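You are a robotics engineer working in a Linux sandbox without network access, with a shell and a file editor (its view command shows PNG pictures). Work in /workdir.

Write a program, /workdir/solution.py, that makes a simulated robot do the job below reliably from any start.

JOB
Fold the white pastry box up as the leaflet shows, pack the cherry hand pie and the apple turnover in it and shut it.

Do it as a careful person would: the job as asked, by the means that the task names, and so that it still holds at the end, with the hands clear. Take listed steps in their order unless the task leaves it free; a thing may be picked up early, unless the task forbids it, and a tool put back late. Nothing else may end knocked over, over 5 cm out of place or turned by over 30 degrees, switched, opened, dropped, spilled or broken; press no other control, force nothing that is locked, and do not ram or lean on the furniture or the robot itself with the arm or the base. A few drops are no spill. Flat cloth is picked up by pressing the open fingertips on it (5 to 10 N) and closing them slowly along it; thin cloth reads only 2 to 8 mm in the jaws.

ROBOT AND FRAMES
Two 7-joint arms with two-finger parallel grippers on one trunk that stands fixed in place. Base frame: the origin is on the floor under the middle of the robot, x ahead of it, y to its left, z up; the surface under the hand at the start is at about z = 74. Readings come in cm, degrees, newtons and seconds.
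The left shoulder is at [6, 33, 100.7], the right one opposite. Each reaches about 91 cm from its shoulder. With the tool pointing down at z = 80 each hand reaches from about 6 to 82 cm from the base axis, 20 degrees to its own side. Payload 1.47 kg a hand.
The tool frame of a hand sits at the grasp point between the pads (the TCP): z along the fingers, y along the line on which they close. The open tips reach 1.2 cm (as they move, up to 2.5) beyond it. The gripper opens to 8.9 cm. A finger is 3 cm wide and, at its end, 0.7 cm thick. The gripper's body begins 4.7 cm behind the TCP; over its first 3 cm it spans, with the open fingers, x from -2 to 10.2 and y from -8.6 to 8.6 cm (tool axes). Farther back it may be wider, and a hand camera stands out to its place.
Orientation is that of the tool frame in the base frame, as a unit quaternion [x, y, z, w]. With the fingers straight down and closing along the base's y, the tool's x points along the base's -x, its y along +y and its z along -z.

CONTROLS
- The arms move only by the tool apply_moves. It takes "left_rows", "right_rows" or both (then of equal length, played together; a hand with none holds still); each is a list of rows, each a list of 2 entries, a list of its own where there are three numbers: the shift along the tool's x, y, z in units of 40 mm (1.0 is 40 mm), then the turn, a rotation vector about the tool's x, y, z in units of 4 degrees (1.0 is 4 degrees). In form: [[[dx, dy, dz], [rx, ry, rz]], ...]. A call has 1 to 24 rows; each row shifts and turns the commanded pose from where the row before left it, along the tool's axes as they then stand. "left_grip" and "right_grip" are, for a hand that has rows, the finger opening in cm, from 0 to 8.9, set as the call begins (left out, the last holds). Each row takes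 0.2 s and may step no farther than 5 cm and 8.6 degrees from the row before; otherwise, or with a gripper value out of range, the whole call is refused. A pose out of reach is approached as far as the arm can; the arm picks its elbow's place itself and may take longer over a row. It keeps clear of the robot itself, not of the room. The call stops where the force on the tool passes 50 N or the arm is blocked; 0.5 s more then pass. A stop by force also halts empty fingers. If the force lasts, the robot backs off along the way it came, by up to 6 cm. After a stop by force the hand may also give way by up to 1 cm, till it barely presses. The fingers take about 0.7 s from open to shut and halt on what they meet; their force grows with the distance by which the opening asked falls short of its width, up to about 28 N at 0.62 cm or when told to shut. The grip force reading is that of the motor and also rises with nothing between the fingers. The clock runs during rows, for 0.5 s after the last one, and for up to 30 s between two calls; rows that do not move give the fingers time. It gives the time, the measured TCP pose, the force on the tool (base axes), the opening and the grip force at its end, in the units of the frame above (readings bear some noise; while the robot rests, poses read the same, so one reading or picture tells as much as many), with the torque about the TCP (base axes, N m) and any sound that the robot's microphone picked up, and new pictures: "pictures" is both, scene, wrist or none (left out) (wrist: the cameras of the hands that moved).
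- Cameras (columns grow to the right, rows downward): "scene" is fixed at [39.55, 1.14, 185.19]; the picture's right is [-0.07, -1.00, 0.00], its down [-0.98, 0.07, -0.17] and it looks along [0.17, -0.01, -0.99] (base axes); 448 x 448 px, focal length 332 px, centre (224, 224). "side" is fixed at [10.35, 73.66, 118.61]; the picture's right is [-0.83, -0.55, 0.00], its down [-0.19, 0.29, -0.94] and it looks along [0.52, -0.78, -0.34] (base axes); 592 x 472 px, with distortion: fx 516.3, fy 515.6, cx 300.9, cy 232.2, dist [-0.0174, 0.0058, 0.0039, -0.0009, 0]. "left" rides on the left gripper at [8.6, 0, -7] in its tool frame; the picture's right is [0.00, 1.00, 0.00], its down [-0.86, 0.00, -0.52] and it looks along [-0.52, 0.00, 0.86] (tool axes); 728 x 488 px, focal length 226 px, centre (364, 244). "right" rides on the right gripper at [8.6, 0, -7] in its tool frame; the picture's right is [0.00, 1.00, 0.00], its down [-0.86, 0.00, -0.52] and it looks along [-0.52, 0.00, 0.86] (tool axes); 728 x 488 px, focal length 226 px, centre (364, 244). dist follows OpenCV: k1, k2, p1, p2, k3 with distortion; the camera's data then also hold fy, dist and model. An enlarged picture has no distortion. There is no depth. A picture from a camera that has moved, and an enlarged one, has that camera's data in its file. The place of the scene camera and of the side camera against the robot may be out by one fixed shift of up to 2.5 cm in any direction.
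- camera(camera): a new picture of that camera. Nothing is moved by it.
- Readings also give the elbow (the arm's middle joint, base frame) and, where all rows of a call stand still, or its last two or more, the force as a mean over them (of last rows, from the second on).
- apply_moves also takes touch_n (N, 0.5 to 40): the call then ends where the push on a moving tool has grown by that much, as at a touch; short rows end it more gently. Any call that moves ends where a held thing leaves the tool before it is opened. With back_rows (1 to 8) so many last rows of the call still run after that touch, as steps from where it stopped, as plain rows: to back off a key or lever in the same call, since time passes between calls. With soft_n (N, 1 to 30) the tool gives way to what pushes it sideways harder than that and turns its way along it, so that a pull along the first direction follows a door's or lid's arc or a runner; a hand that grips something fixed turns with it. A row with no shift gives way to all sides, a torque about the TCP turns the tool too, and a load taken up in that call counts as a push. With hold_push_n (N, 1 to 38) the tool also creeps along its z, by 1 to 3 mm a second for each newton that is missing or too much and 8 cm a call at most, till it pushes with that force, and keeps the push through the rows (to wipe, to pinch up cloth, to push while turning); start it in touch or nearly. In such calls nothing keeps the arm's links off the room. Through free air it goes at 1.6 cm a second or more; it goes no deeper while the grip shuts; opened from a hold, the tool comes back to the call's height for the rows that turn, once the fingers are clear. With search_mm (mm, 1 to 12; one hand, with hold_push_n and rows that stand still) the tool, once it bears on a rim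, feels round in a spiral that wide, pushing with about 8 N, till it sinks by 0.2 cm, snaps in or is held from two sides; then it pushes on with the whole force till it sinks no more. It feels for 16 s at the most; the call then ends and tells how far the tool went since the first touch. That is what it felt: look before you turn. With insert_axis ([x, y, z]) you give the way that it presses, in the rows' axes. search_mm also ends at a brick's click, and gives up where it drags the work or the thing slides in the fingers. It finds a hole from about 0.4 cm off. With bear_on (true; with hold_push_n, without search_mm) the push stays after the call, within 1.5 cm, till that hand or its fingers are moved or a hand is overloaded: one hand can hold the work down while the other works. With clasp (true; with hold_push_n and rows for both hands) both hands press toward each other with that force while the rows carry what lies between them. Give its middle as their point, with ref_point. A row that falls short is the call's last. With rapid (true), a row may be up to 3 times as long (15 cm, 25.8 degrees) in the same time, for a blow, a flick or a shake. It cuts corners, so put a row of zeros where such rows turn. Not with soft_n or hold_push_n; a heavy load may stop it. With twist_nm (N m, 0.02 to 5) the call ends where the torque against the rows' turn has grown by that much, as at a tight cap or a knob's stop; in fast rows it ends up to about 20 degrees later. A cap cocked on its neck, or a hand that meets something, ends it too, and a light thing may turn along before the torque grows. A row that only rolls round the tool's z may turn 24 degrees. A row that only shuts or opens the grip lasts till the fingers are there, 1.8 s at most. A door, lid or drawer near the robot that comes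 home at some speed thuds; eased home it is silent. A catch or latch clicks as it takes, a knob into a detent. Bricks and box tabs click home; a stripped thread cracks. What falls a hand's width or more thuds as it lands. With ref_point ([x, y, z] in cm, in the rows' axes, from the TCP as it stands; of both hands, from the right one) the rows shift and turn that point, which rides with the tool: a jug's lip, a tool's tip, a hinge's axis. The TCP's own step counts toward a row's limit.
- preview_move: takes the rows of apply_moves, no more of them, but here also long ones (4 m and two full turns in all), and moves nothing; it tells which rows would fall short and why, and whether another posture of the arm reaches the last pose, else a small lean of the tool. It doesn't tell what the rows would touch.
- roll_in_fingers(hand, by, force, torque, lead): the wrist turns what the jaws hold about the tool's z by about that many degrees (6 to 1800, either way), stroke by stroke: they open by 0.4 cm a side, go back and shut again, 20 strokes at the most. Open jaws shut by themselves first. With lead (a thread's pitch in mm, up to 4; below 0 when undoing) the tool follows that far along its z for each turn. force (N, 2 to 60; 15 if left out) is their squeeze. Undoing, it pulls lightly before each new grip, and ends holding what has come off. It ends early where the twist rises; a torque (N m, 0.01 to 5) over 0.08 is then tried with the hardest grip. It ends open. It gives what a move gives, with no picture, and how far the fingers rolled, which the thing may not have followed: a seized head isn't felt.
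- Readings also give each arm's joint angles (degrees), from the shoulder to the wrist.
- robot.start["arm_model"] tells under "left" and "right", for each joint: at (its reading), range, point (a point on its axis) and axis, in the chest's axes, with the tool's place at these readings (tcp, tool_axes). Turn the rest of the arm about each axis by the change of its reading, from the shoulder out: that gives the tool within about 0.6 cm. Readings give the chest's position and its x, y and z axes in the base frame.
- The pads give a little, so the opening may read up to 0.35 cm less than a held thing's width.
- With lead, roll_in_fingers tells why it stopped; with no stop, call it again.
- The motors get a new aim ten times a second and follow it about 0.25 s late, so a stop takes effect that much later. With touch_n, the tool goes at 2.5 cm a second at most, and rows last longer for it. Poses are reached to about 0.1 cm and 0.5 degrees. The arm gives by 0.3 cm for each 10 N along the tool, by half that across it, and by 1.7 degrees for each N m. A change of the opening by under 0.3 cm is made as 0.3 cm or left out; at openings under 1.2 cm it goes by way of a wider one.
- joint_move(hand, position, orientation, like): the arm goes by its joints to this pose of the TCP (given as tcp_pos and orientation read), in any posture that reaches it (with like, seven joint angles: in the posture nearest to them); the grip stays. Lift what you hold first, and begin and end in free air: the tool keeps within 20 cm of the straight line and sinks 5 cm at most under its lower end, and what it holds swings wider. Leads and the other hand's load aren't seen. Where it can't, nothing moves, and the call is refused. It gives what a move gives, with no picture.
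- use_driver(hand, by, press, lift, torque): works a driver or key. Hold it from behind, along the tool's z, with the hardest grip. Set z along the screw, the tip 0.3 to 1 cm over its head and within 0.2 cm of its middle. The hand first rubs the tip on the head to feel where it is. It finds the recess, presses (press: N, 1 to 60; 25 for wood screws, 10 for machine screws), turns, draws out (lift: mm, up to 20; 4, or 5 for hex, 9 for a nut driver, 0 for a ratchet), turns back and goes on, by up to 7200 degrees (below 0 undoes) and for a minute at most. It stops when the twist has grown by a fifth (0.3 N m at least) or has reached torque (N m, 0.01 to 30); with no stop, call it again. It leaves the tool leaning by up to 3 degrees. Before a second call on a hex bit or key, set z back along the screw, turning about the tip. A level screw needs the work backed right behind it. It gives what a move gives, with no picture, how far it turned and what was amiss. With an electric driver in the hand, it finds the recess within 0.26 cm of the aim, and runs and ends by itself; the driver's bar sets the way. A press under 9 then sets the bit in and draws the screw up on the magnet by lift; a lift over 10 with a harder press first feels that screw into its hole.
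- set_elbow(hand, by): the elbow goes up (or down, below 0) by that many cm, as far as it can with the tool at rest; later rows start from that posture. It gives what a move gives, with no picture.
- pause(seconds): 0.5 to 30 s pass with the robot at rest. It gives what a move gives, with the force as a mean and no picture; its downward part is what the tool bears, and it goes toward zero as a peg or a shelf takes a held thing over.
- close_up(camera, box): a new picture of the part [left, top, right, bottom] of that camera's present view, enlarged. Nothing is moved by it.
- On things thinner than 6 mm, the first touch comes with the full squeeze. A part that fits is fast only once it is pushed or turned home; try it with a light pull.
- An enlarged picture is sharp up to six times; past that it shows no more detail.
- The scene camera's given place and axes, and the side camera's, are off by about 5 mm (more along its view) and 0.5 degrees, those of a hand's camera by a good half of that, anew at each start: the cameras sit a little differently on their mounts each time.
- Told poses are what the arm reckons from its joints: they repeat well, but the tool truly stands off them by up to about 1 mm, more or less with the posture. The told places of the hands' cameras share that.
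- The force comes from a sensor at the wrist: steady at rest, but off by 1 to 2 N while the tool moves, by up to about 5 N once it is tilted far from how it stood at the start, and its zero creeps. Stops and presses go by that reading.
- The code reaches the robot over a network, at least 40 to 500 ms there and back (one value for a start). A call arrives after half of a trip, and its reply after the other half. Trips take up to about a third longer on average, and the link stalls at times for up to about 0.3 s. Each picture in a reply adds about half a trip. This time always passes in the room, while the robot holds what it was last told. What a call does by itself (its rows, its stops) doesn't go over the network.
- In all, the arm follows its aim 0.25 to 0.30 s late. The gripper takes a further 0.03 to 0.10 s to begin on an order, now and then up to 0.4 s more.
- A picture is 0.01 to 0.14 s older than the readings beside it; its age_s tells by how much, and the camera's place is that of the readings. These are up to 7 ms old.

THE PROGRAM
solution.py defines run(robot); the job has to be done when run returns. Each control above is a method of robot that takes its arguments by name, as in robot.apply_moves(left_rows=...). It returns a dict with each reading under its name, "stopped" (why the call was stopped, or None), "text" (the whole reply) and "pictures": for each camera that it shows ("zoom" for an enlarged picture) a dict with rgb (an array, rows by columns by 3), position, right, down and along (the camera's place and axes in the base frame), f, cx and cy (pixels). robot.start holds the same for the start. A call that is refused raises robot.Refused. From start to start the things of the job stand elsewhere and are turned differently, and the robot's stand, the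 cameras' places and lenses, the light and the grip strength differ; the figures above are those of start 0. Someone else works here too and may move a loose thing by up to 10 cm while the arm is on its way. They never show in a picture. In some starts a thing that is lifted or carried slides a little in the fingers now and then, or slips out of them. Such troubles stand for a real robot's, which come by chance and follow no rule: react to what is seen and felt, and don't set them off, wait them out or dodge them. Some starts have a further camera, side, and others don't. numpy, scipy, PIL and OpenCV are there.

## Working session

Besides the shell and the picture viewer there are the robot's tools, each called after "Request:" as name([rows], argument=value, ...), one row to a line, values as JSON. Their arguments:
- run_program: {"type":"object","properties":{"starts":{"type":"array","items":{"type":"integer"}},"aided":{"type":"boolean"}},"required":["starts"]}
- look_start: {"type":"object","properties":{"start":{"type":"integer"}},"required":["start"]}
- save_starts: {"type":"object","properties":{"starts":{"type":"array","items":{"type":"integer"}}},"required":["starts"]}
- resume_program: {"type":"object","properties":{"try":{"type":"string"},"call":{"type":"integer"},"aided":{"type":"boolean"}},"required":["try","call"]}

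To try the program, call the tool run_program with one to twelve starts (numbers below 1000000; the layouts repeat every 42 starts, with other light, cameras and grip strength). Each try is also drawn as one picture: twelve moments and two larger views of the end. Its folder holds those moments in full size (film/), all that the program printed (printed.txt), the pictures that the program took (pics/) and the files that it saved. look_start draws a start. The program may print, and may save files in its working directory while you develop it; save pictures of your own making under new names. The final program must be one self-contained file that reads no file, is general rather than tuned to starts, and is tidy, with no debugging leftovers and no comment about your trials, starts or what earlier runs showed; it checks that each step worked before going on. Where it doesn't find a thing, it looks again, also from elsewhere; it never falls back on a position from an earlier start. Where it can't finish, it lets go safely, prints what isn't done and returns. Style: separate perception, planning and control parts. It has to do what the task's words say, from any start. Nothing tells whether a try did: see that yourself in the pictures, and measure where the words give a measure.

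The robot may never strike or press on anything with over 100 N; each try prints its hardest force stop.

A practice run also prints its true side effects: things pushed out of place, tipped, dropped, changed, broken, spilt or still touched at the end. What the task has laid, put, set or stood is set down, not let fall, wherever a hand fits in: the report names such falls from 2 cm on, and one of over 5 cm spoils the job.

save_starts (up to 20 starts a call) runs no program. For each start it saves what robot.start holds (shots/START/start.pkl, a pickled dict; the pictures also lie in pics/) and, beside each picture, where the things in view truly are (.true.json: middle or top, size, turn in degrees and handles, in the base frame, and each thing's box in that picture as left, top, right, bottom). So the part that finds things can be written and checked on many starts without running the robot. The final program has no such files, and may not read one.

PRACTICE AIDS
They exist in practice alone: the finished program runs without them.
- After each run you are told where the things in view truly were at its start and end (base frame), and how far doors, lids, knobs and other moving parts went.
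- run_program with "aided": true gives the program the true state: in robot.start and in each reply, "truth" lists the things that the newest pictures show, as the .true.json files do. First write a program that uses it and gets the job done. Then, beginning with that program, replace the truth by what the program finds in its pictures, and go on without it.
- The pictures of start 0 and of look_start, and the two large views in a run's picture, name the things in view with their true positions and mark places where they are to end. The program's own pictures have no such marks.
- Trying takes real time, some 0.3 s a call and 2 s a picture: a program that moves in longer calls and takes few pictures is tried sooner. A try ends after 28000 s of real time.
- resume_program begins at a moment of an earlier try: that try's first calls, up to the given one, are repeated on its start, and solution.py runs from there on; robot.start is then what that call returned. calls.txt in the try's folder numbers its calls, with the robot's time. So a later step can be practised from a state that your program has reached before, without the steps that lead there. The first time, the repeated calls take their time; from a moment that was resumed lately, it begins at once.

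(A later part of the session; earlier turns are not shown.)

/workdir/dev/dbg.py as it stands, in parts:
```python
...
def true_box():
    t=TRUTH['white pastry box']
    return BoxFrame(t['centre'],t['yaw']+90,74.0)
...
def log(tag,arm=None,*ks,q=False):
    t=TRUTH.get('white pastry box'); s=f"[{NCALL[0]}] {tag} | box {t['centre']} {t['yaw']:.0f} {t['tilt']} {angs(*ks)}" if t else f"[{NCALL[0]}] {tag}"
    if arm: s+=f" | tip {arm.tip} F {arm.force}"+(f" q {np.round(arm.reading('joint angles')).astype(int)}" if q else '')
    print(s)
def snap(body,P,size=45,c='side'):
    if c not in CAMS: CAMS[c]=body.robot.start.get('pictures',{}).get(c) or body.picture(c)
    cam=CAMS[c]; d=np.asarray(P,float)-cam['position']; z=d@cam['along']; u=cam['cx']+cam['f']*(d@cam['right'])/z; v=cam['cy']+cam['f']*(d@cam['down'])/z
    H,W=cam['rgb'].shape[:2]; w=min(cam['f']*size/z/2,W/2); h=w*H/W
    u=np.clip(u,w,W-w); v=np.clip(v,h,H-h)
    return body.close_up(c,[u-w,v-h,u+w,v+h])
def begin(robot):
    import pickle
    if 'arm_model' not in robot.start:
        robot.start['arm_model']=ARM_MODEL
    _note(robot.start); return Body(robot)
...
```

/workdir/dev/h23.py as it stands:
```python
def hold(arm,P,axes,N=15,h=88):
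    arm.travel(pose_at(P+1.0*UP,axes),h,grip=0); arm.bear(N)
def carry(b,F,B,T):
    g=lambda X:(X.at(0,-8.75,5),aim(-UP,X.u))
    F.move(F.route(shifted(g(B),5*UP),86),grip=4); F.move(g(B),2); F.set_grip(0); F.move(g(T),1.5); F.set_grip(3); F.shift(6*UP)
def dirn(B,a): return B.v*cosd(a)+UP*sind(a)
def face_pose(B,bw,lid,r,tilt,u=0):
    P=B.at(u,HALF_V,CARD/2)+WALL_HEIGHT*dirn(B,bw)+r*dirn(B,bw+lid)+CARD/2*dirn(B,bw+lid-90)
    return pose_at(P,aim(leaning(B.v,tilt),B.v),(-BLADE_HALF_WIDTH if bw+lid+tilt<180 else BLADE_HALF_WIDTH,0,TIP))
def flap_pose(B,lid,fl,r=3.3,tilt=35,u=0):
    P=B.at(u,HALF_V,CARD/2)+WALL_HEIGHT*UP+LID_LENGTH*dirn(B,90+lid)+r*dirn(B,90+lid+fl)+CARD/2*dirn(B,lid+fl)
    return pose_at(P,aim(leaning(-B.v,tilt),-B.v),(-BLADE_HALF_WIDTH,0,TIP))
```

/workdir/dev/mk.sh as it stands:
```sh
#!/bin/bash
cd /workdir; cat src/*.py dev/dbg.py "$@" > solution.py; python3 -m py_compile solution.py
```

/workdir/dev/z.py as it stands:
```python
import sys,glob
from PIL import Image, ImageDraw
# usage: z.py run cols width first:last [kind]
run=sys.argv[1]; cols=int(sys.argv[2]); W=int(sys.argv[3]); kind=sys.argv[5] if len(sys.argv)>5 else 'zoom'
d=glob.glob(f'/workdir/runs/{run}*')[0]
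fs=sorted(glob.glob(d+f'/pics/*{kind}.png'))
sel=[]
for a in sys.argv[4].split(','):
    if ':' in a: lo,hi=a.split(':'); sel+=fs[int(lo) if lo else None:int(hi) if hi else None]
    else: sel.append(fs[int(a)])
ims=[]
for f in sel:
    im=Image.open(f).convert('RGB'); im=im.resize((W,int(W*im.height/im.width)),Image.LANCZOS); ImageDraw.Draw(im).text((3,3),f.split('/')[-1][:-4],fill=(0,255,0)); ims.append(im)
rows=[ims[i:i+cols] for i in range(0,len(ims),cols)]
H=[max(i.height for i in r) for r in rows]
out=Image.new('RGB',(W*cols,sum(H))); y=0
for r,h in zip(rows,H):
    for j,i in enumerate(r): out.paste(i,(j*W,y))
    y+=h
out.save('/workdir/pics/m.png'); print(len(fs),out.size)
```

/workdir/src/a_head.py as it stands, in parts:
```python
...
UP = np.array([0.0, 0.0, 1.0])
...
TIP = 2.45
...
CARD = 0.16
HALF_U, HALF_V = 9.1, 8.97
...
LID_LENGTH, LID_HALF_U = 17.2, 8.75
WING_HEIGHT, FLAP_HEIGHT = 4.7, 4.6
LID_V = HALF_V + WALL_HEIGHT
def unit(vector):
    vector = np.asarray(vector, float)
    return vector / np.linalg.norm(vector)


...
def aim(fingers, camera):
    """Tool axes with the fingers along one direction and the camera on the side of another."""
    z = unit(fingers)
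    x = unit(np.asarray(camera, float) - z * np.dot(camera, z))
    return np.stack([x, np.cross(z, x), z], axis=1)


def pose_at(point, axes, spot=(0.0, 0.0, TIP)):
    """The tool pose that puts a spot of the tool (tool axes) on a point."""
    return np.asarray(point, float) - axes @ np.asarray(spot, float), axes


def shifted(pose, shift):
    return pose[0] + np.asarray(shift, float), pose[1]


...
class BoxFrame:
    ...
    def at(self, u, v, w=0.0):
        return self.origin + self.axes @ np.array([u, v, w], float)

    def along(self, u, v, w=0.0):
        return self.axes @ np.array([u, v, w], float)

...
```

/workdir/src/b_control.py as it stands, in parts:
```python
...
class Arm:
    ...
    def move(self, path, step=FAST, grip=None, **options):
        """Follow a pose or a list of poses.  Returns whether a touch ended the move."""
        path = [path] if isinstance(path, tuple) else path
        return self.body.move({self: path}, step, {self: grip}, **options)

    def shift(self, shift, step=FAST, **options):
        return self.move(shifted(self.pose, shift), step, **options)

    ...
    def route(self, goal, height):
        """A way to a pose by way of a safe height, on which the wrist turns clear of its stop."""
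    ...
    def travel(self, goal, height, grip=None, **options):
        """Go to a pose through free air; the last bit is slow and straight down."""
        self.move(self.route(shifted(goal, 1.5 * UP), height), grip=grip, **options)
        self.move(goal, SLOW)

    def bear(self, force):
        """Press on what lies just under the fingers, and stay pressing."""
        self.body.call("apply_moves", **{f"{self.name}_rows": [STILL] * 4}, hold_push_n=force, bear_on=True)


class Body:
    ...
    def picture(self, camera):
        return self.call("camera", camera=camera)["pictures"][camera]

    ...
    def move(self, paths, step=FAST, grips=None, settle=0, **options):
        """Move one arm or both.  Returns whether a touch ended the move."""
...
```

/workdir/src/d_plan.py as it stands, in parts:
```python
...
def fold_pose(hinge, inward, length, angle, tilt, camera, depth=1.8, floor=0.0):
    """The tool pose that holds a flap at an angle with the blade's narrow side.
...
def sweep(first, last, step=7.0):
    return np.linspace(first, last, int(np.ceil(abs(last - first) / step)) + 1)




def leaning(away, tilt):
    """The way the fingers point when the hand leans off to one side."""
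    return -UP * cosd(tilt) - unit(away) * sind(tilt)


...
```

```bash
cd /workdir && cat > dev/e27.py <<'EOF'
def lid_point(B,beta,u,v,h=0): return B.at(u,HALF_V,CARD/2)+(v-HALF_V)*dirn(B,beta)+h*dirn(B,beta+90)
def run(robot):
    b=begin(robot); b.picture('scene'); B=true_box(); F,L=b.right,b.left
    K=('BW','LID','FL','LW','RW','WT'); V=B.at(0,16,6)
    away=B.along(-0.34,0.94); tilt=38; ax=aim(leaning(away,tilt),away)
    def q(a):
        P=lid_point(B,a,-12.4,29.7,-CARD/2)
        k=np.clip((a-(90-tilt-12))/12,0,1)
        return pose_at(P+2.0*((1-k)*ax[:,2]+k*unit(-dirn(B,a)+0.3*B.u)),ax,(-1.5,0,TIP))
    L.travel(shifted(q(0),3*away),88); log('L at',L,q=True); snap(b,V,55)
    L.move([q(a) for a in sweep(0,30,3)],1.0,settle=2); snap(b,V,55); log('30',L,*K)
    L.move([q(a) for a in sweep(33,92,4)],1.2,settle=3); snap(b,V,55); log('90',L,*K,q=True)
    L.move([q(a) for a in sweep(92,35,6)],1.5); L.shift(B.along(-3,5,0)); b.picture('scene'); log('rel',L,*K)
    F.shift(12*UP); b.picture('scene'); B=true_box(); log('free',F,*K)
    fa=aim(leaning(-B.v,20),B.u)
    for name in ('near','far','flap'):
        u={'near':2,'far':-2,'flap':0}[name]
        fp=lambda a: pose_at(lid_point(B,a,u,19,0.1),fa,(0,-0.65*np.sign(fa[:,1]@B.v),TIP))
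        F.move(F.route(fp(45),90)); F.move([fp(a) for a in sweep(45,14,8)],1.2); snap(b,V,55); log('F on lid',F,*K)
        if name=='flap':
            inward=-B.v; top=112
            f=lambda a: fold_pose(B.at(0,LID_V+LID_LENGTH,CARD/2),inward,FLAP_HEIGHT,a,25,-1,depth=1.6,floor=74.15)
        else:
            s=1 if name=='far' else -1; inward=-s*B.u; top=172
            f=lambda a: fold_pose(B.at(s*LID_HALF_U,26.5,CARD/2),inward,WING_HEIGHT,a,np.interp(a,[60,130],[25,0]),-s,depth=1.6,floor=74.15)
        L.travel(shifted(f(26),-4*inward+0.5*UP),88); L.move(f(26),1.0); snap(b,V,55); log('L under',L,*K,q=True)
        F.move([fp(a) for a in sweep(14,3,4)],0.4); F.bear(15); snap(b,V,55); log('pressed',F,*K)
        L.move([f(a) for a in sweep(26,top,6)],1.0,settle=8); b.picture('scene'); log('swept',L,*K)
        L.move([f(a) for a in sweep(top,top*0.4,10)],1.5); L.shift(-2*inward+10*UP); L.shift(B.along(0,10,4))
        F.move([fp(a) for a in sweep(8,45,8)],1.2); b.picture('scene'); B=true_box(); log('rel',F,*K)
    snap(b,V,55)
EOF
dev/mk.sh dev/h23.py dev/e27.py
```

```text
(no output)
```

Request:
resume_program(try="031_start4", call=234, aided=true)

```text
start 4: the program ran to its end; ended at 624 s after 70 calls; force stops 0; side effects: none; picture: runs/033_start4/film.png
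truly, at the start (base frame, cm): white pastry box middle [57.3, 5.6, 74.1], turned 1.0 degrees; cherry hand pie middle [65.4, 49.8, 75.0], turned 150.0 degrees; white pastry box inside top [57.3, 5.7, 74.2], turned 1.0 degrees; apple turnover middle [78.4, -24.9, 75.0], turned -129.0 degrees
truly, at the end (base frame, cm): white pastry box middle [47.4, -9.2, 74.1], turned 2.0 degrees; cherry hand pie middle [65.4, 49.8, 75.0], turned 150.0 degrees; white pastry box inside top [47.4, -9.1, 74.2], turned 2.0 degrees; apple turnover middle [78.4, -24.9, 75.0], turned -129.0 degrees; white pastry box back wall middle [47.1, 2.4, 74.6], turned to 10.2 degrees (shut 90.0, open 0.0); white pastry box lid middle [46.8, 13.6, 76.3], turned to -1.9 degrees (shut 90.0, open 0.0); white pastry box left back ear middle [40.9, -0.8, 76.8], turned to 92.2 degrees (shut 90.0, open 0.0); white pastry box right back ear middle [53.4, -0.5, 76.8], turned to 93.4 degrees (shut 90.0, open 0.0); white pastry box right lid wing middle [55.3, 13.9, 78.5], turned to 94.6 degrees (shut 90.0, open 0.0); white pastry box left lid wing middle [35.9, 13.7, 76.4], turned to 1.4 degrees (shut 90.0, open 0.0); white pastry box lid flap middle [46.5, 22.8, 79.7], turned to 63.8 degrees (shut 90.0, open 0.0); white pastry box left side middle [38.3, -9.4, 76.8], turned to 89.9 degrees (shut 90.0, open 0.0); white pastry box right side middle [56.5, -8.9, 76.8], turned to 89.9 degrees (shut 90.0, open 0.0); white pastry box wall top middle [47.6, -17.9, 79.5], turned to 93.6 degrees (shut 90.0, open 0.0); white pastry box inner wall middle [47.6, -17.7, 76.8], turned to 85.6 degrees (shut 90.0, open 0.0); white pastry box front wall middle [47.6, -18.2, 76.8], turned to 89.5 degrees (shut 90.0, open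 0.0)
truly, parts that move: white pastry box left front ear turns from 90 (shut) to 0 (open) degrees: 89.6 at the start, 89.6 to 90.1 on the way, 89.6 at the end; white pastry box wall top turns from 90 (shut) to 0 (open) degrees: 95.3 at the start, 93.6 to 95.3 on the way, 93.6 at the end; white pastry box inner wall turns from 90 (shut) to 0 (open) degrees: 83.9 at the start, 83.9 to 85.6 on the way, 85.6 at the end; white pastry box front wall turns from 90 (shut) to 0 (open) degrees: 89.5 at the start, 89.5 to 90.5 on the way, 89.5 at the end; white pastry box left side turns from 90 (shut) to 0 (open) degrees: 89.9 at the start, 89.9 to 89.9 on the way, 89.9 at the end; white pastry box right side turns from 90 (shut) to 0 (open) degrees: 89.9 at the start, 89.9 to 89.9 on the way, 89.9 at the end; white pastry box left back ear turns from 90 (shut) to 0 (open) degrees: 77 at the start, 77 to 165 on the way, 92.2 at the end; white pastry box right back ear turns from 90 (shut) to 0 (open) degrees: 79.4 at the start, 79.3 to 166.4 on the way, 93.4 at the end
hand out of reach, approached as far as the arm can: row 4 (row 4: the arm would meet the robot's body; short by 0.4 cm and 7.0 degrees)
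   !! 21 left hand out of reach, approached as far as the arm can: row 7 (row 7: the arm would meet the robot's body; short by 0.4 cm and 4.0 degrees)
   !! 22 left hand out of reach, approached as far as the arm can: row 6 (row 6: the arm would meet the robot's body; short by 0.8 cm and 7.0 degrees)
[23] L under | box [46.7, -9.8, 75.1] 0 6 WT=94 BW=21 LID=-2 FL=0 LW=1 RW=1 | tip [31.45 17.84 77.78] F [ 0.1 -0.7  0.4] q [ 15 -24  33 178  35   8  39]
[26] pressed | box [46.8, -9.1, 77.1] 0 19 WT=94 BW=19 LID=0 FL=0 LW=1 RW=1 | tip [48.88 10.28 74.2 ] F [-3.5 -6.2 12.7]
[29] swept | box [46.9, -9.1, 77.1] 0 19 WT=94 BW=19 LID=0 FL=0 LW=1 RW=1 | tip [39.47 16.64 74.62] F [-0.1 -0.5  0.4]
[34] rel | box [46.9, -9.6, 74.1] 0 0 WT=94 BW=17 LID=-2 FL=0 LW=1 RW=1 | tip [48.48  6.88 80.58] F [ 0.  -0.3 -0.4]
[37] F on lid | box [46.9, -9.6, 74.3] 0 2 WT=94 BW=17 LID=-2 FL=0 LW=1 RW=1 | tip [44.9   9.69 76.84] F [ 0.  -0.3  0. ]
   !! 38 left hand out of reach, approached as far as the arm can: row 9 (row 9: the arm is stretched; short by 1.2 cm and 1.0 degrees)
   !! 39 left hand out of reach, approached as far as the arm can: row 14 (row 14: the arm is stretched; short by 0.7 cm and 0.0 degrees)
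[41] L under | box [46.9, -9.6, 74.2] 0 0 WT=94 BW=16 LID=-2 FL=0 LW=1 RW=1 | tip [60.84 16.96 74.8 ] F [ 0.2 -1.   0.7] q [ 20  58 -11  61  14  87   8]
[44] pressed | box [47.1, -9.2, 76.3] 1 14 WT=94 BW=14 LID=0 FL=0 LW=1 RW=21 | tip [44.93 10.25 74.24] F [-3.3 -4.5  8.9]
[47] swept | box [47.2, -9.1, 76.3] 1 14 WT=94 BW=14 LID=0 FL=0 LW=1 RW=167 | tip [54.14 16.76 74.72] F [ 0.3 -2.1  2.9]
[52] rel | box [47.2, -9.5, 74.1] 1 0 WT=94 BW=13 LID=-2 FL=0 LW=1 RW=95 | tip [44.72  6.98 80.68] F [-0.1  0.  -0.5]
[55] F on lid | box [47.2, -9.5, 74.1] 1 0 WT=94 BW=13 LID=-2 FL=0 LW=1 RW=95 | tip [46.82  9.81 76.78] F [-0.1 -0.3  0.1]
[59] L under | box [47.2, -9.5, 74.1] 1 0 WT=94 BW=13 LID=-2 FL=0 LW=1 RW=95 | tip [46.54 27.34 74.82] F [ 0.7 -0.8 -0.8] q [ 18  14 -20 138  50  41  47]
[62] pressed | box [47.4, -9.0, 75.9] 2 12 WT=94 BW=12 LID=0 FL=30 LW=1 RW=95 | tip [47.05 10.34 74.25] F [-1.6 -4.   7.1]
[64] swept | box [47.4, -9.0, 75.9] 2 12 WT=94 BW=12 LID=0 FL=116 LW=1 RW=95 | tip [46.7  22.35 76.39] F [-0.2  0.6 -0.2]
[69] rel | box [47.4, -9.2, 74.1] 2 0 WT=94 BW=10 LID=-2 FL=64 LW=1 RW=95 | tip [46.71  7.25 80.62] F [-0.2 -0.1 -0.2]
```

```bash
cd /workdir && head -12 runs/033_start4/printed.txt | cut -c1-220; python3 dev/z.py 033 4 440 -13,-12,-11,-10,-9,-8,-6,-5,-3,-2,-1
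```

```text
[3] L at | box [46.9, -9.9, 74.1] 0 0 LS=90 RS=90 LFE=90 LBE=93 RBE=94 FW=90 WT=95 IW=85 BW=2 LID=-2 | tip [33.5  22.59 71.52] F [ 0.8 -0.7 -1.2] q [ 12   5 -10 165  98  36  18]
[8] 30 | box [46.9, -9.9, 74.1] 0 0 WT=95 BW=22 LID=11 FL=0 LW=2 | tip [34.5  16.98 81.81] F [ 0.3 -0.3 -1.8]
[11] 90 | box [46.9, -9.9, 74.1] 0 0 WT=95 BW=85 LID=10 FL=0 LW=2 | tip [34.68 -0.51 91.88] F [ 0.8 -0.3 -1. ] q [ 23 -24  26 154  67  24 102]
[14] rel | box [46.9, -9.9, 74.1] 0 0 WT=95 BW=25 LID=-1 FL=0 LW=1 | tip [31.56 21.08 83.48] F [ 0.6 -0.8 -1.3]
[16] free | box [46.7, -9.8, 74.1] 0 0 WT=94 BW=25 LID=-2 FL=0 LW=1 | tip [ 46.78 -12.15  86.43] F [-0.2  0.1  0.6]
[19] F on lid | box [46.7, -9.8, 75.1] 0 6 WT=94 BW=21 LID=-2 FL=0 LW=1 RW=1 | tip [48.64  9.42 76.68] F [ 0.  -0.2 -0.2]
   !! 20 left hand out of reach, approached as far as the arm can: row 4 (row 4: the arm would meet the robot's body; short by 0.4 cm and 7.0 degrees)
   !! 21 left hand out of reach, approached as far as the arm can: row 7 (row 7: the arm would meet the robot's body; short by 0.4 cm and 4.0 degrees)
   !! 22 left hand out of reach, approached as far as the arm can: row 6 (row 6: the arm would meet the robot's body; short by 0.8 cm and 7.0 degrees)
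[23] L under | box [46.7, -9.8, 75.1] 0 6 WT=94 BW=21 LID=-2 FL=0 LW=1 RW=1 | tip [31.45 17.84 77.78] F [ 0.1 -0.7  0.4] q [ 15 -24  33 178  35   8  39]
[26] pressed | box [46.8, -9.1, 77.1] 0 19 WT=94 BW=19 LID=0 FL=0 LW=1 RW=1 | tip [48.88 10.28 74.2 ] F [-3.5 -6.2 12.7]
[29] swept | box [46.9, -9.1, 77.1] 0 19 WT=94 BW=19 LID=0 FL=0 LW=1 RW=1 | tip [39.47 16.64 74.62] F [-0.1 -0.5  0.4]
13 (1760, 1059)
```

View /workdir/pics/m.png

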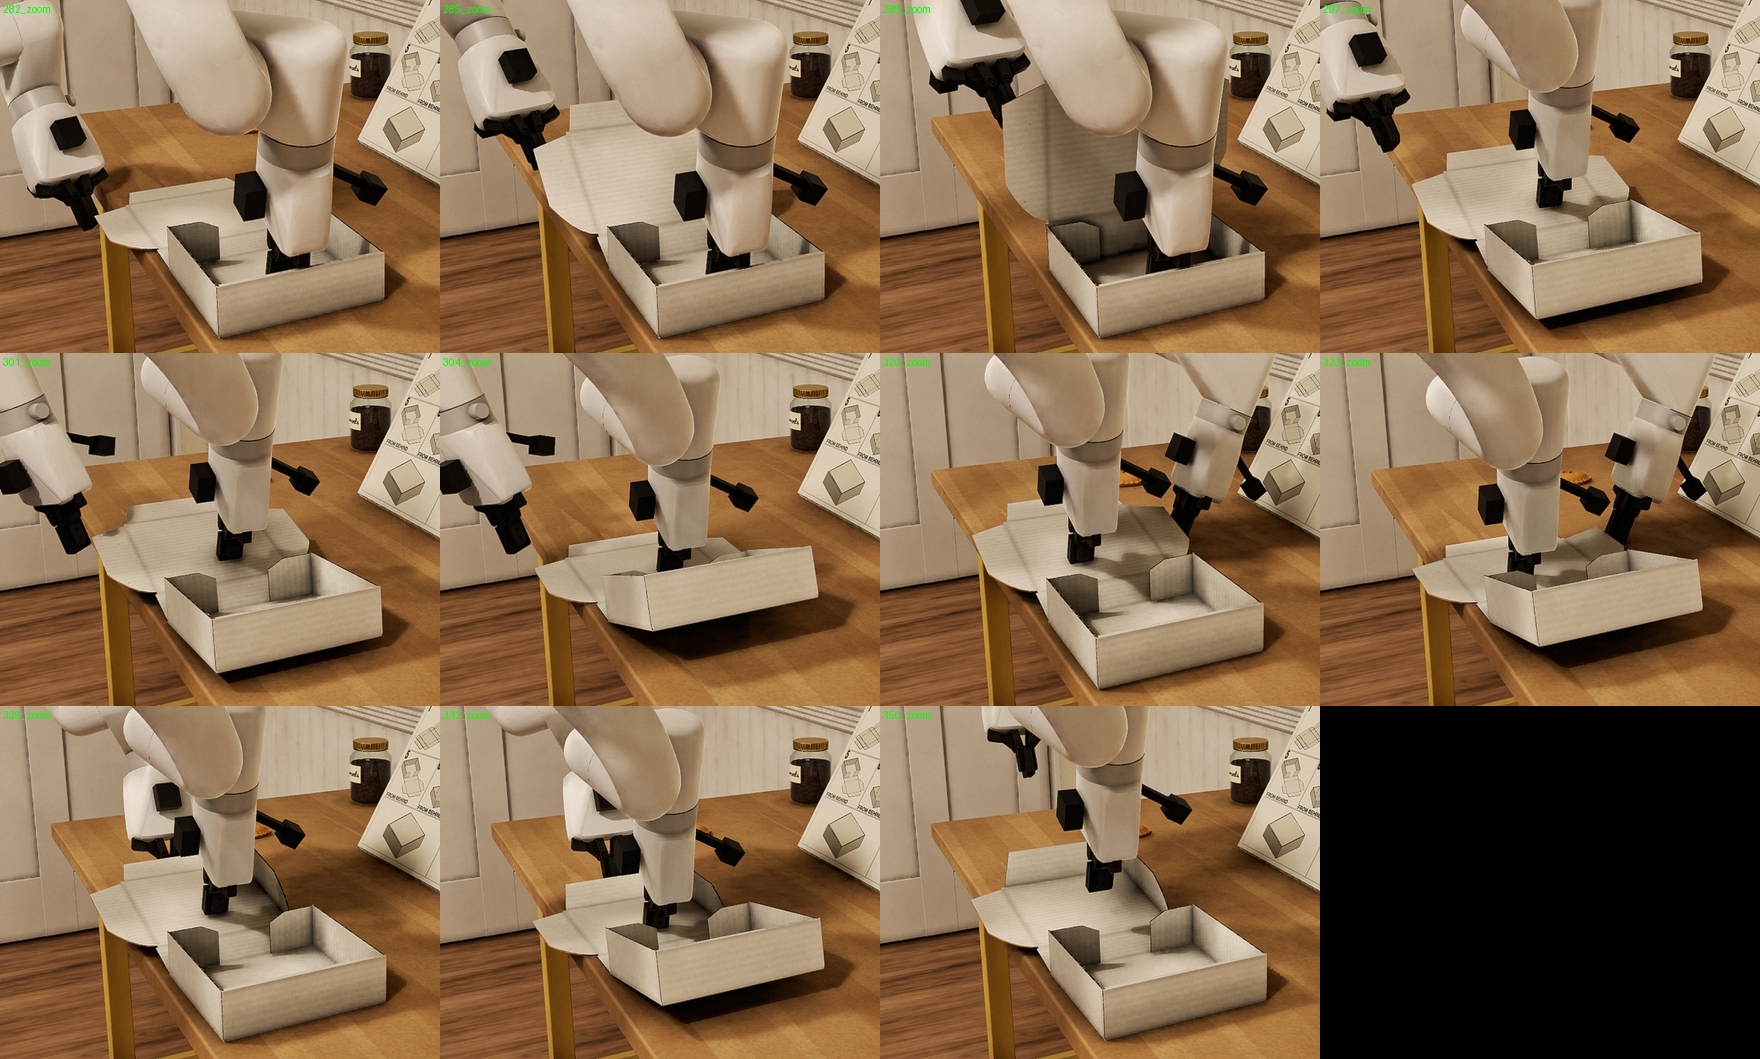

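```bash
cd /workdir && ls . src dev && cat src/a_head.py src/b_control.py src/d_plan.py
```

```text
.:
__pycache__
dev
pics
runs
shots
solution.py
src
start0

dev:
dbg.py
e1.py
e10.py
e11.py
e12.py
e13.py
e14.py
e15.py
e16.py
e17.py
e18.py
e19.py
e2.py
e20.py
e21.py
e22.py
e23.py
e24.py
e25.py
e26.py
e27.py
e3.py
e4.py
e5.py
e6.py
e7.py
e8.py
e9.py
h23.py
kin.py
lib0.py
lib1.py
mk.sh
mos.py
offline.py
top.py
util.py
z.py

src:
a_head.py
b_control.py
d_plan.py
"""Fold the pastry box as the leaflet shows, pack both pastries and shut it.

The file has five parts: geometry, control of the arms, perception, planning
of the finger paths, and the job itself.  Lengths are in cm, angles in degrees.
"""
import cv2
import numpy as np
from scipy import ndimage, optimize
from scipy.spatial.transform import Rotation


class Trouble(Exception):
    """A step cannot be done or did not work."""


# ======================================================================
# Geometry
# ======================================================================

UP = np.array([0.0, 0.0, 1.0])

# The shut fingers form a blade; its end lies this far beyond the TCP.
TIP = 2.45
BLADE_HALF_WIDTH = 1.5
FINGER_THICKNESS = 0.65

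# The blank, in its own frame: u across it, v from the front wall to the lid.
CARD = 0.16
HALF_U, HALF_V = 9.1, 8.97
SIDE_HEIGHT, WALL_HEIGHT = 5.45, 5.4
EAR_V, EAR_LENGTH = 8.71, 5.85
RIM, INNER_HEIGHT = 0.48, 5.3
LID_LENGTH, LID_HALF_U = 17.2, 8.75
WING_HEIGHT, FLAP_HEIGHT = 4.7, 4.6
LID_V = HALF_V + WALL_HEIGHT


def unit(vector):
    vector = np.asarray(vector, float)
    return vector / np.linalg.norm(vector)


def sind(angle):
    return np.sin(np.radians(angle))


def cosd(angle):
    return np.cos(np.radians(angle))


def wrap(angle):
    return (angle + 180.0) % 360.0 - 180.0


def turn(axis, angle):
    return Rotation.from_rotvec(unit(axis) * np.radians(angle)).as_matrix()


def rotvec(first, second):
    """The turn from one orientation to another, in the axes of the first."""
    return np.degrees(Rotation.from_matrix(first.T @ second).as_rotvec())


def aim(fingers, camera):
    """Tool axes with the fingers along one direction and the camera on the side of another."""
    z = unit(fingers)
    x = unit(np.asarray(camera, float) - z * np.dot(camera, z))
    return np.stack([x, np.cross(z, x), z], axis=1)


def pose_at(point, axes, spot=(0.0, 0.0, TIP)):
    """The tool pose that puts a spot of the tool (tool axes) on a point."""
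    return np.asarray(point, float) - axes @ np.asarray(spot, float), axes


def shifted(pose, shift):
    return pose[0] + np.asarray(shift, float), pose[1]


def swung(pose, point, axis, angle):
    """A pose after a turn about a line."""
    rotation = turn(axis, angle)
    return point + rotation @ (pose[0] - point), rotation @ pose[1]


class BoxFrame:
    """Where the box lies: u points away from the robot, v to the lid, w up from the table."""

    def __init__(self, centre, heading, table_z):
        self.origin = np.array([centre[0], centre[1], table_z], float)
        self.heading = wrap(heading)
        self.sense = 1 if self.heading > 0 else -1
        self.v = np.array([cosd(heading), sind(heading), 0.0])
        self.u = self.sense * np.cross(self.v, UP)
        self.axes = np.stack([self.u, self.v, UP], axis=1)

    def at(self, u, v, w=0.0):
        return self.origin + self.axes @ np.array([u, v, w], float)

    def along(self, u, v, w=0.0):
        return self.axes @ np.array([u, v, w], float)

    def local(self, points):
        return (np.asarray(points, float) - self.origin) @ self.axes


# ======================================================================
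# Control
# ======================================================================

STILL = [[0.0, 0.0, 0.0], [0.0, 0.0, 0.0]]
MAX_ROWS = 24
FAST, SLOW = 4.0, 0.7


class Kinematics:
    """The joints of one arm, from the model that the robot gives."""

    def __init__(self, model, chest):
        self.zero = np.array(model["at"], float)
        self.low, self.high = np.array(model["range"], float).T
        self.points = np.array(model["point"], float) + chest
        self.axes = np.array([unit(axis) for axis in model["axis"]])
        self.tcp = np.array(model["tcp"], float) + chest
        self.tool = Rotation.from_matrix(np.array(model["tool_axes"], float).T).as_matrix()
        self.shoulder = self.points[0]

    def forward(self, angles):
        """The tool pose, and the place and axis of each joint."""
        turns = Rotation.from_rotvec(self.axes * np.radians(angles - self.zero)[:, None]).as_matrix()
        axes, shift, points, directions = np.eye(3), np.zeros(3), [], []
        for point, axis, joint in zip(self.points, self.axes, turns):
            points.append(axes @ point + shift)
            directions.append(axes @ axis)
            shift = shift + axes @ (point - joint @ point)
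            axes = axes @ joint
        return axes @ self.tcp + shift, axes @ self.tool, np.array(points), np.array(directions)

    def solve(self, pose):
        """Joint angles for a pose with the elbow straight up, or None if there are none."""
        position, axes = pose
        wrist = position - 24.7 * axes[:, 2] - self.shoulder
        bearing = np.degrees(np.arctan2(wrist[1], wrist[0]))
        camera = np.degrees(np.arctan2(axes[1, 0], axes[0, 0]))
        sense = np.sign(self.axes[0][2])
        angles = np.array([sense * bearing, 20.0, 0.0, 90.0, 0.0, 70.0, 0.0])
        trials = [np.r_[angles[:6], np.clip(s * wrap(camera - bearing), -170, 170)] for s in (1, -1)]
        angles = min(trials, key=lambda trial: np.linalg.norm(rotvec(self.forward(trial)[1], axes)))
        free = [0, 1, 3, 4, 5, 6]
        for _ in range(40):
            tcp, tool, points, directions = self.forward(angles)
            error = np.r_[(position - tcp) / 30.0, Rotation.from_matrix(axes @ tool.T).as_rotvec()]
            if np.linalg.norm(error) < 2e-3:
                return angles
            jacobian = np.vstack([np.cross(directions, tcp - points).T / 30.0, directions.T])[:, free]
            step = np.linalg.solve(jacobian.T @ jacobian + 1e-3 * np.eye(6), jacobian.T @ error)
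            angles[free] += np.degrees(step * min(1.0, 0.5 / np.abs(step).max()))
            angles = np.clip(angles, self.low + 3, self.high - 3)
        return None


class Arm:
    """One arm: its readings, and moves given as tool poses in the base frame."""

    def __init__(self, body, name, kinematics):
        self.body, self.name, self.kinematics = body, name, kinematics

    def reading(self, key):
        return self.body.readings[f"{self.name}_{key}"]

    @property
    def pose(self):
        return (np.array(self.reading("tcp_pos"), float),
                Rotation.from_quat(self.reading("orientation")).as_matrix())

    @property
    def tip(self):
        position, axes = self.pose
        return position + TIP * axes[:, 2]

    @property
    def force(self):
        return np.array(self.reading("ft_force"), float)

    @property
    def gap(self):
        return self.reading("finger_gap")

    def move(self, path, step=FAST, grip=None, **options):
        """Follow a pose or a list of poses.  Returns whether a touch ended the move."""
        path = [path] if isinstance(path, tuple) else path
        return self.body.move({self: path}, step, {self: grip}, **options)

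    def shift(self, shift, step=FAST, **options):
        return self.move(shifted(self.pose, shift), step, **options)

    def set_grip(self, gap, rows=1):
        self.body.call("apply_moves", **{f"{self.name}_rows": [STILL] * rows, f"{self.name}_grip": gap})

    def twist(self, position, axes):
        """How far the camera is turned from the way in which the arm reaches out."""
        upright = Rotation.align_vectors([-UP], [axes[:, 2]])[0].as_matrix()
        camera = upright @ axes[:, 0]
        reach = position - 20.0 * axes[:, 2] - self.kinematics.shoulder
        return wrap(np.degrees(np.arctan2(camera[1], camera[0]) - np.arctan2(reach[1], reach[0])))

    def route(self, goal, height):
        """A way to a pose by way of a safe height, on which the wrist turns clear of its stop."""
        start = self.pose
        ends = [shifted(pose, max(0.0, height - pose[0][2]) * UP) for pose in (start, goal)]
        twists = [self.twist(*pose) for pose in ends]
        count = 1 + int(max(np.linalg.norm(ends[1][0] - ends[0][0]) / 12.0, abs(twists[1] - twists[0]) / 24.0))
        path = [ends[0]]
        for share in np.arange(1, count) / count:
            position = (1 - share) * ends[0][0] + share * ends[1][0]
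            fingers = unit((1 - share) * start[1][:, 2] + share * goal[1][:, 2])
            axes = aim(fingers, [1.0, 0.0, 0.0])
            miss = (1 - share) * twists[0] + share * twists[1] - self.twist(position, axes)
            path.append((position, axes @ turn(UP, -miss)))
        return path + [ends[1], goal]

    def travel(self, goal, height, grip=None, **options):
        """Go to a pose through free air; the last bit is slow and straight down."""
        self.move(self.route(shifted(goal, 1.5 * UP), height), grip=grip, **options)
        self.move(goal, SLOW)

    def bear(self, force):
        """Press on what lies just under the fingers, and stay pressing."""
        self.body.call("apply_moves", **{f"{self.name}_rows": [STILL] * 4}, hold_push_n=force, bear_on=True)


class Body:
    """The robot: its two arms, its cameras and its newest readings."""

    def __init__(self, robot):
        self.robot = robot
        self.readings = dict(robot.start)
        self.heard = ""
        chest = np.array(robot.start["chest position"], float)
        self.left, self.right = (Arm(self, name, Kinematics(robot.start["arm_model"][name], chest))
                                 for name in ("left", "right"))

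    def call(self, control, **arguments):
        reply = getattr(self.robot, control)(**arguments)
        self.readings.update(reply)
        return reply

    def picture(self, camera):
        return self.call("camera", camera=camera)["pictures"][camera]

    def close_up(self, camera, box):
        return self.call("close_up", camera=camera, box=[int(round(edge)) for edge in box])["pictures"]["zoom"]

    @staticmethod
    def rows_along(paths, step):
        """Rows for each arm that lead through its poses, all arms in step."""
        count = max(len(path) for path in paths.values())
        rows = {arm: [] for arm in paths}
        now = {arm: arm.pose for arm in paths}
        for index in range(count):
            goals = {arm: path[min(index, len(path) - 1)] for arm, path in paths.items()}
            legs = {arm: (goals[arm][0] - now[arm][0], rotvec(now[arm][1], goals[arm][1])) for arm in paths}
            parts = int(np.ceil(max(max(np.linalg.norm(shift) / step, np.linalg.norm(spin) / 8.0)
                                    for shift, spin in legs.values()) - 0.01))
            for arm, (shift, spin) in legs.items():
                for part in range(parts):
                    axes = now[arm][1] @ Rotation.from_rotvec(np.radians(spin) * part / parts).as_matrix()
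                    rows[arm].append([(axes.T @ shift / parts / 4.0).tolist(), (spin / parts / 4.0).tolist()])
            if parts:
                now = goals
        return rows

    def move(self, paths, step=FAST, grips=None, settle=0, **options):
        """Move one arm or both.  Returns whether a touch ended the move."""
        rows = {arm: steps + [STILL] * settle or [STILL] for arm, steps in self.rows_along(paths, step).items()}
        for first in range(0, len(next(iter(rows.values()))), MAX_ROWS):
            arguments = {f"{arm.name}_rows": steps[first:first + MAX_ROWS] for arm, steps in rows.items()}
            arguments.update({f"{arm.name}_grip": gap for arm, gap in (grips or {}).items() if gap is not None})
            stopped = self.call("apply_moves", **arguments, **options)["stopped"]
            if stopped and "as much as was asked" in stopped:
                return True
            if stopped:
                raise Trouble(f"a move was stopped ({stopped})")
        return False


# ======================================================================
# Planning
# ======================================================================


def fold_pose(hinge, inward, length, angle, tilt, camera, depth=1.8, floor=0.0):
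    """The tool pose that holds a flap at an angle with the blade's narrow side.

    The flap turns about a level crease through `hinge`, towards `inward`.  Its
    edge rests on the blade `depth` above the end till the flap lies along the
    blade; from there on the blade's corner bears on its face.  `camera` is +1
    if the camera leads and -1 if it trails.
    """
    flap = -inward * cosd(angle) + UP * sind(angle)
    outside = -inward * sind(angle) - UP * cosd(angle)
    fingers = inward * sind(tilt) - UP * cosd(tilt)
    corner = hinge + length * flap + CARD / 2 * outside
    if angle < 90 - tilt:
        depth = min(depth, (corner[2] - floor - 2 * BLADE_HALF_WIDTH * sind(tilt)) / cosd(tilt))
    corner = corner + depth * (fingers if angle < 90 - tilt else -flap)
    return pose_at(corner, aim(fingers, camera * inward), (camera * BLADE_HALF_WIDTH, 0.0, TIP))


def sweep(first, last, step=7.0):
    return np.linspace(first, last, int(np.ceil(abs(last - first) / step)) + 1)




def leaning(away, tilt):
    """The way the fingers point when the hand leans off to one side."""
    return -UP * cosd(tilt) - unit(away) * sind(tilt)


def ear_pose(box, side, end, side_angle, angle, radius=3.6, height=3.0):
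    """The tool pose that holds an ear at an angle, with the blade along the ear's crease."""
    outward, onward = side * box.u, end * box.v
    crease = outward * cosd(side_angle) + UP * sind(side_angle)
    inward = -outward * sind(side_angle) + UP * cosd(side_angle)
    ear = onward * cosd(angle) + inward * sind(angle)
    outside = onward * sind(angle) - inward * cosd(angle)
    axes = aim(-crease, box.u)
    reach = BLADE_HALF_WIDTH * abs(outside @ axes[:, 0]) + 1.2 * abs(outside @ axes[:, 1])
    root = box.at(side * HALF_U, end * EAR_V, CARD / 2)
    return pose_at(root + height * crease + radius * ear + (reach + CARD / 2) * outside, axes)
```

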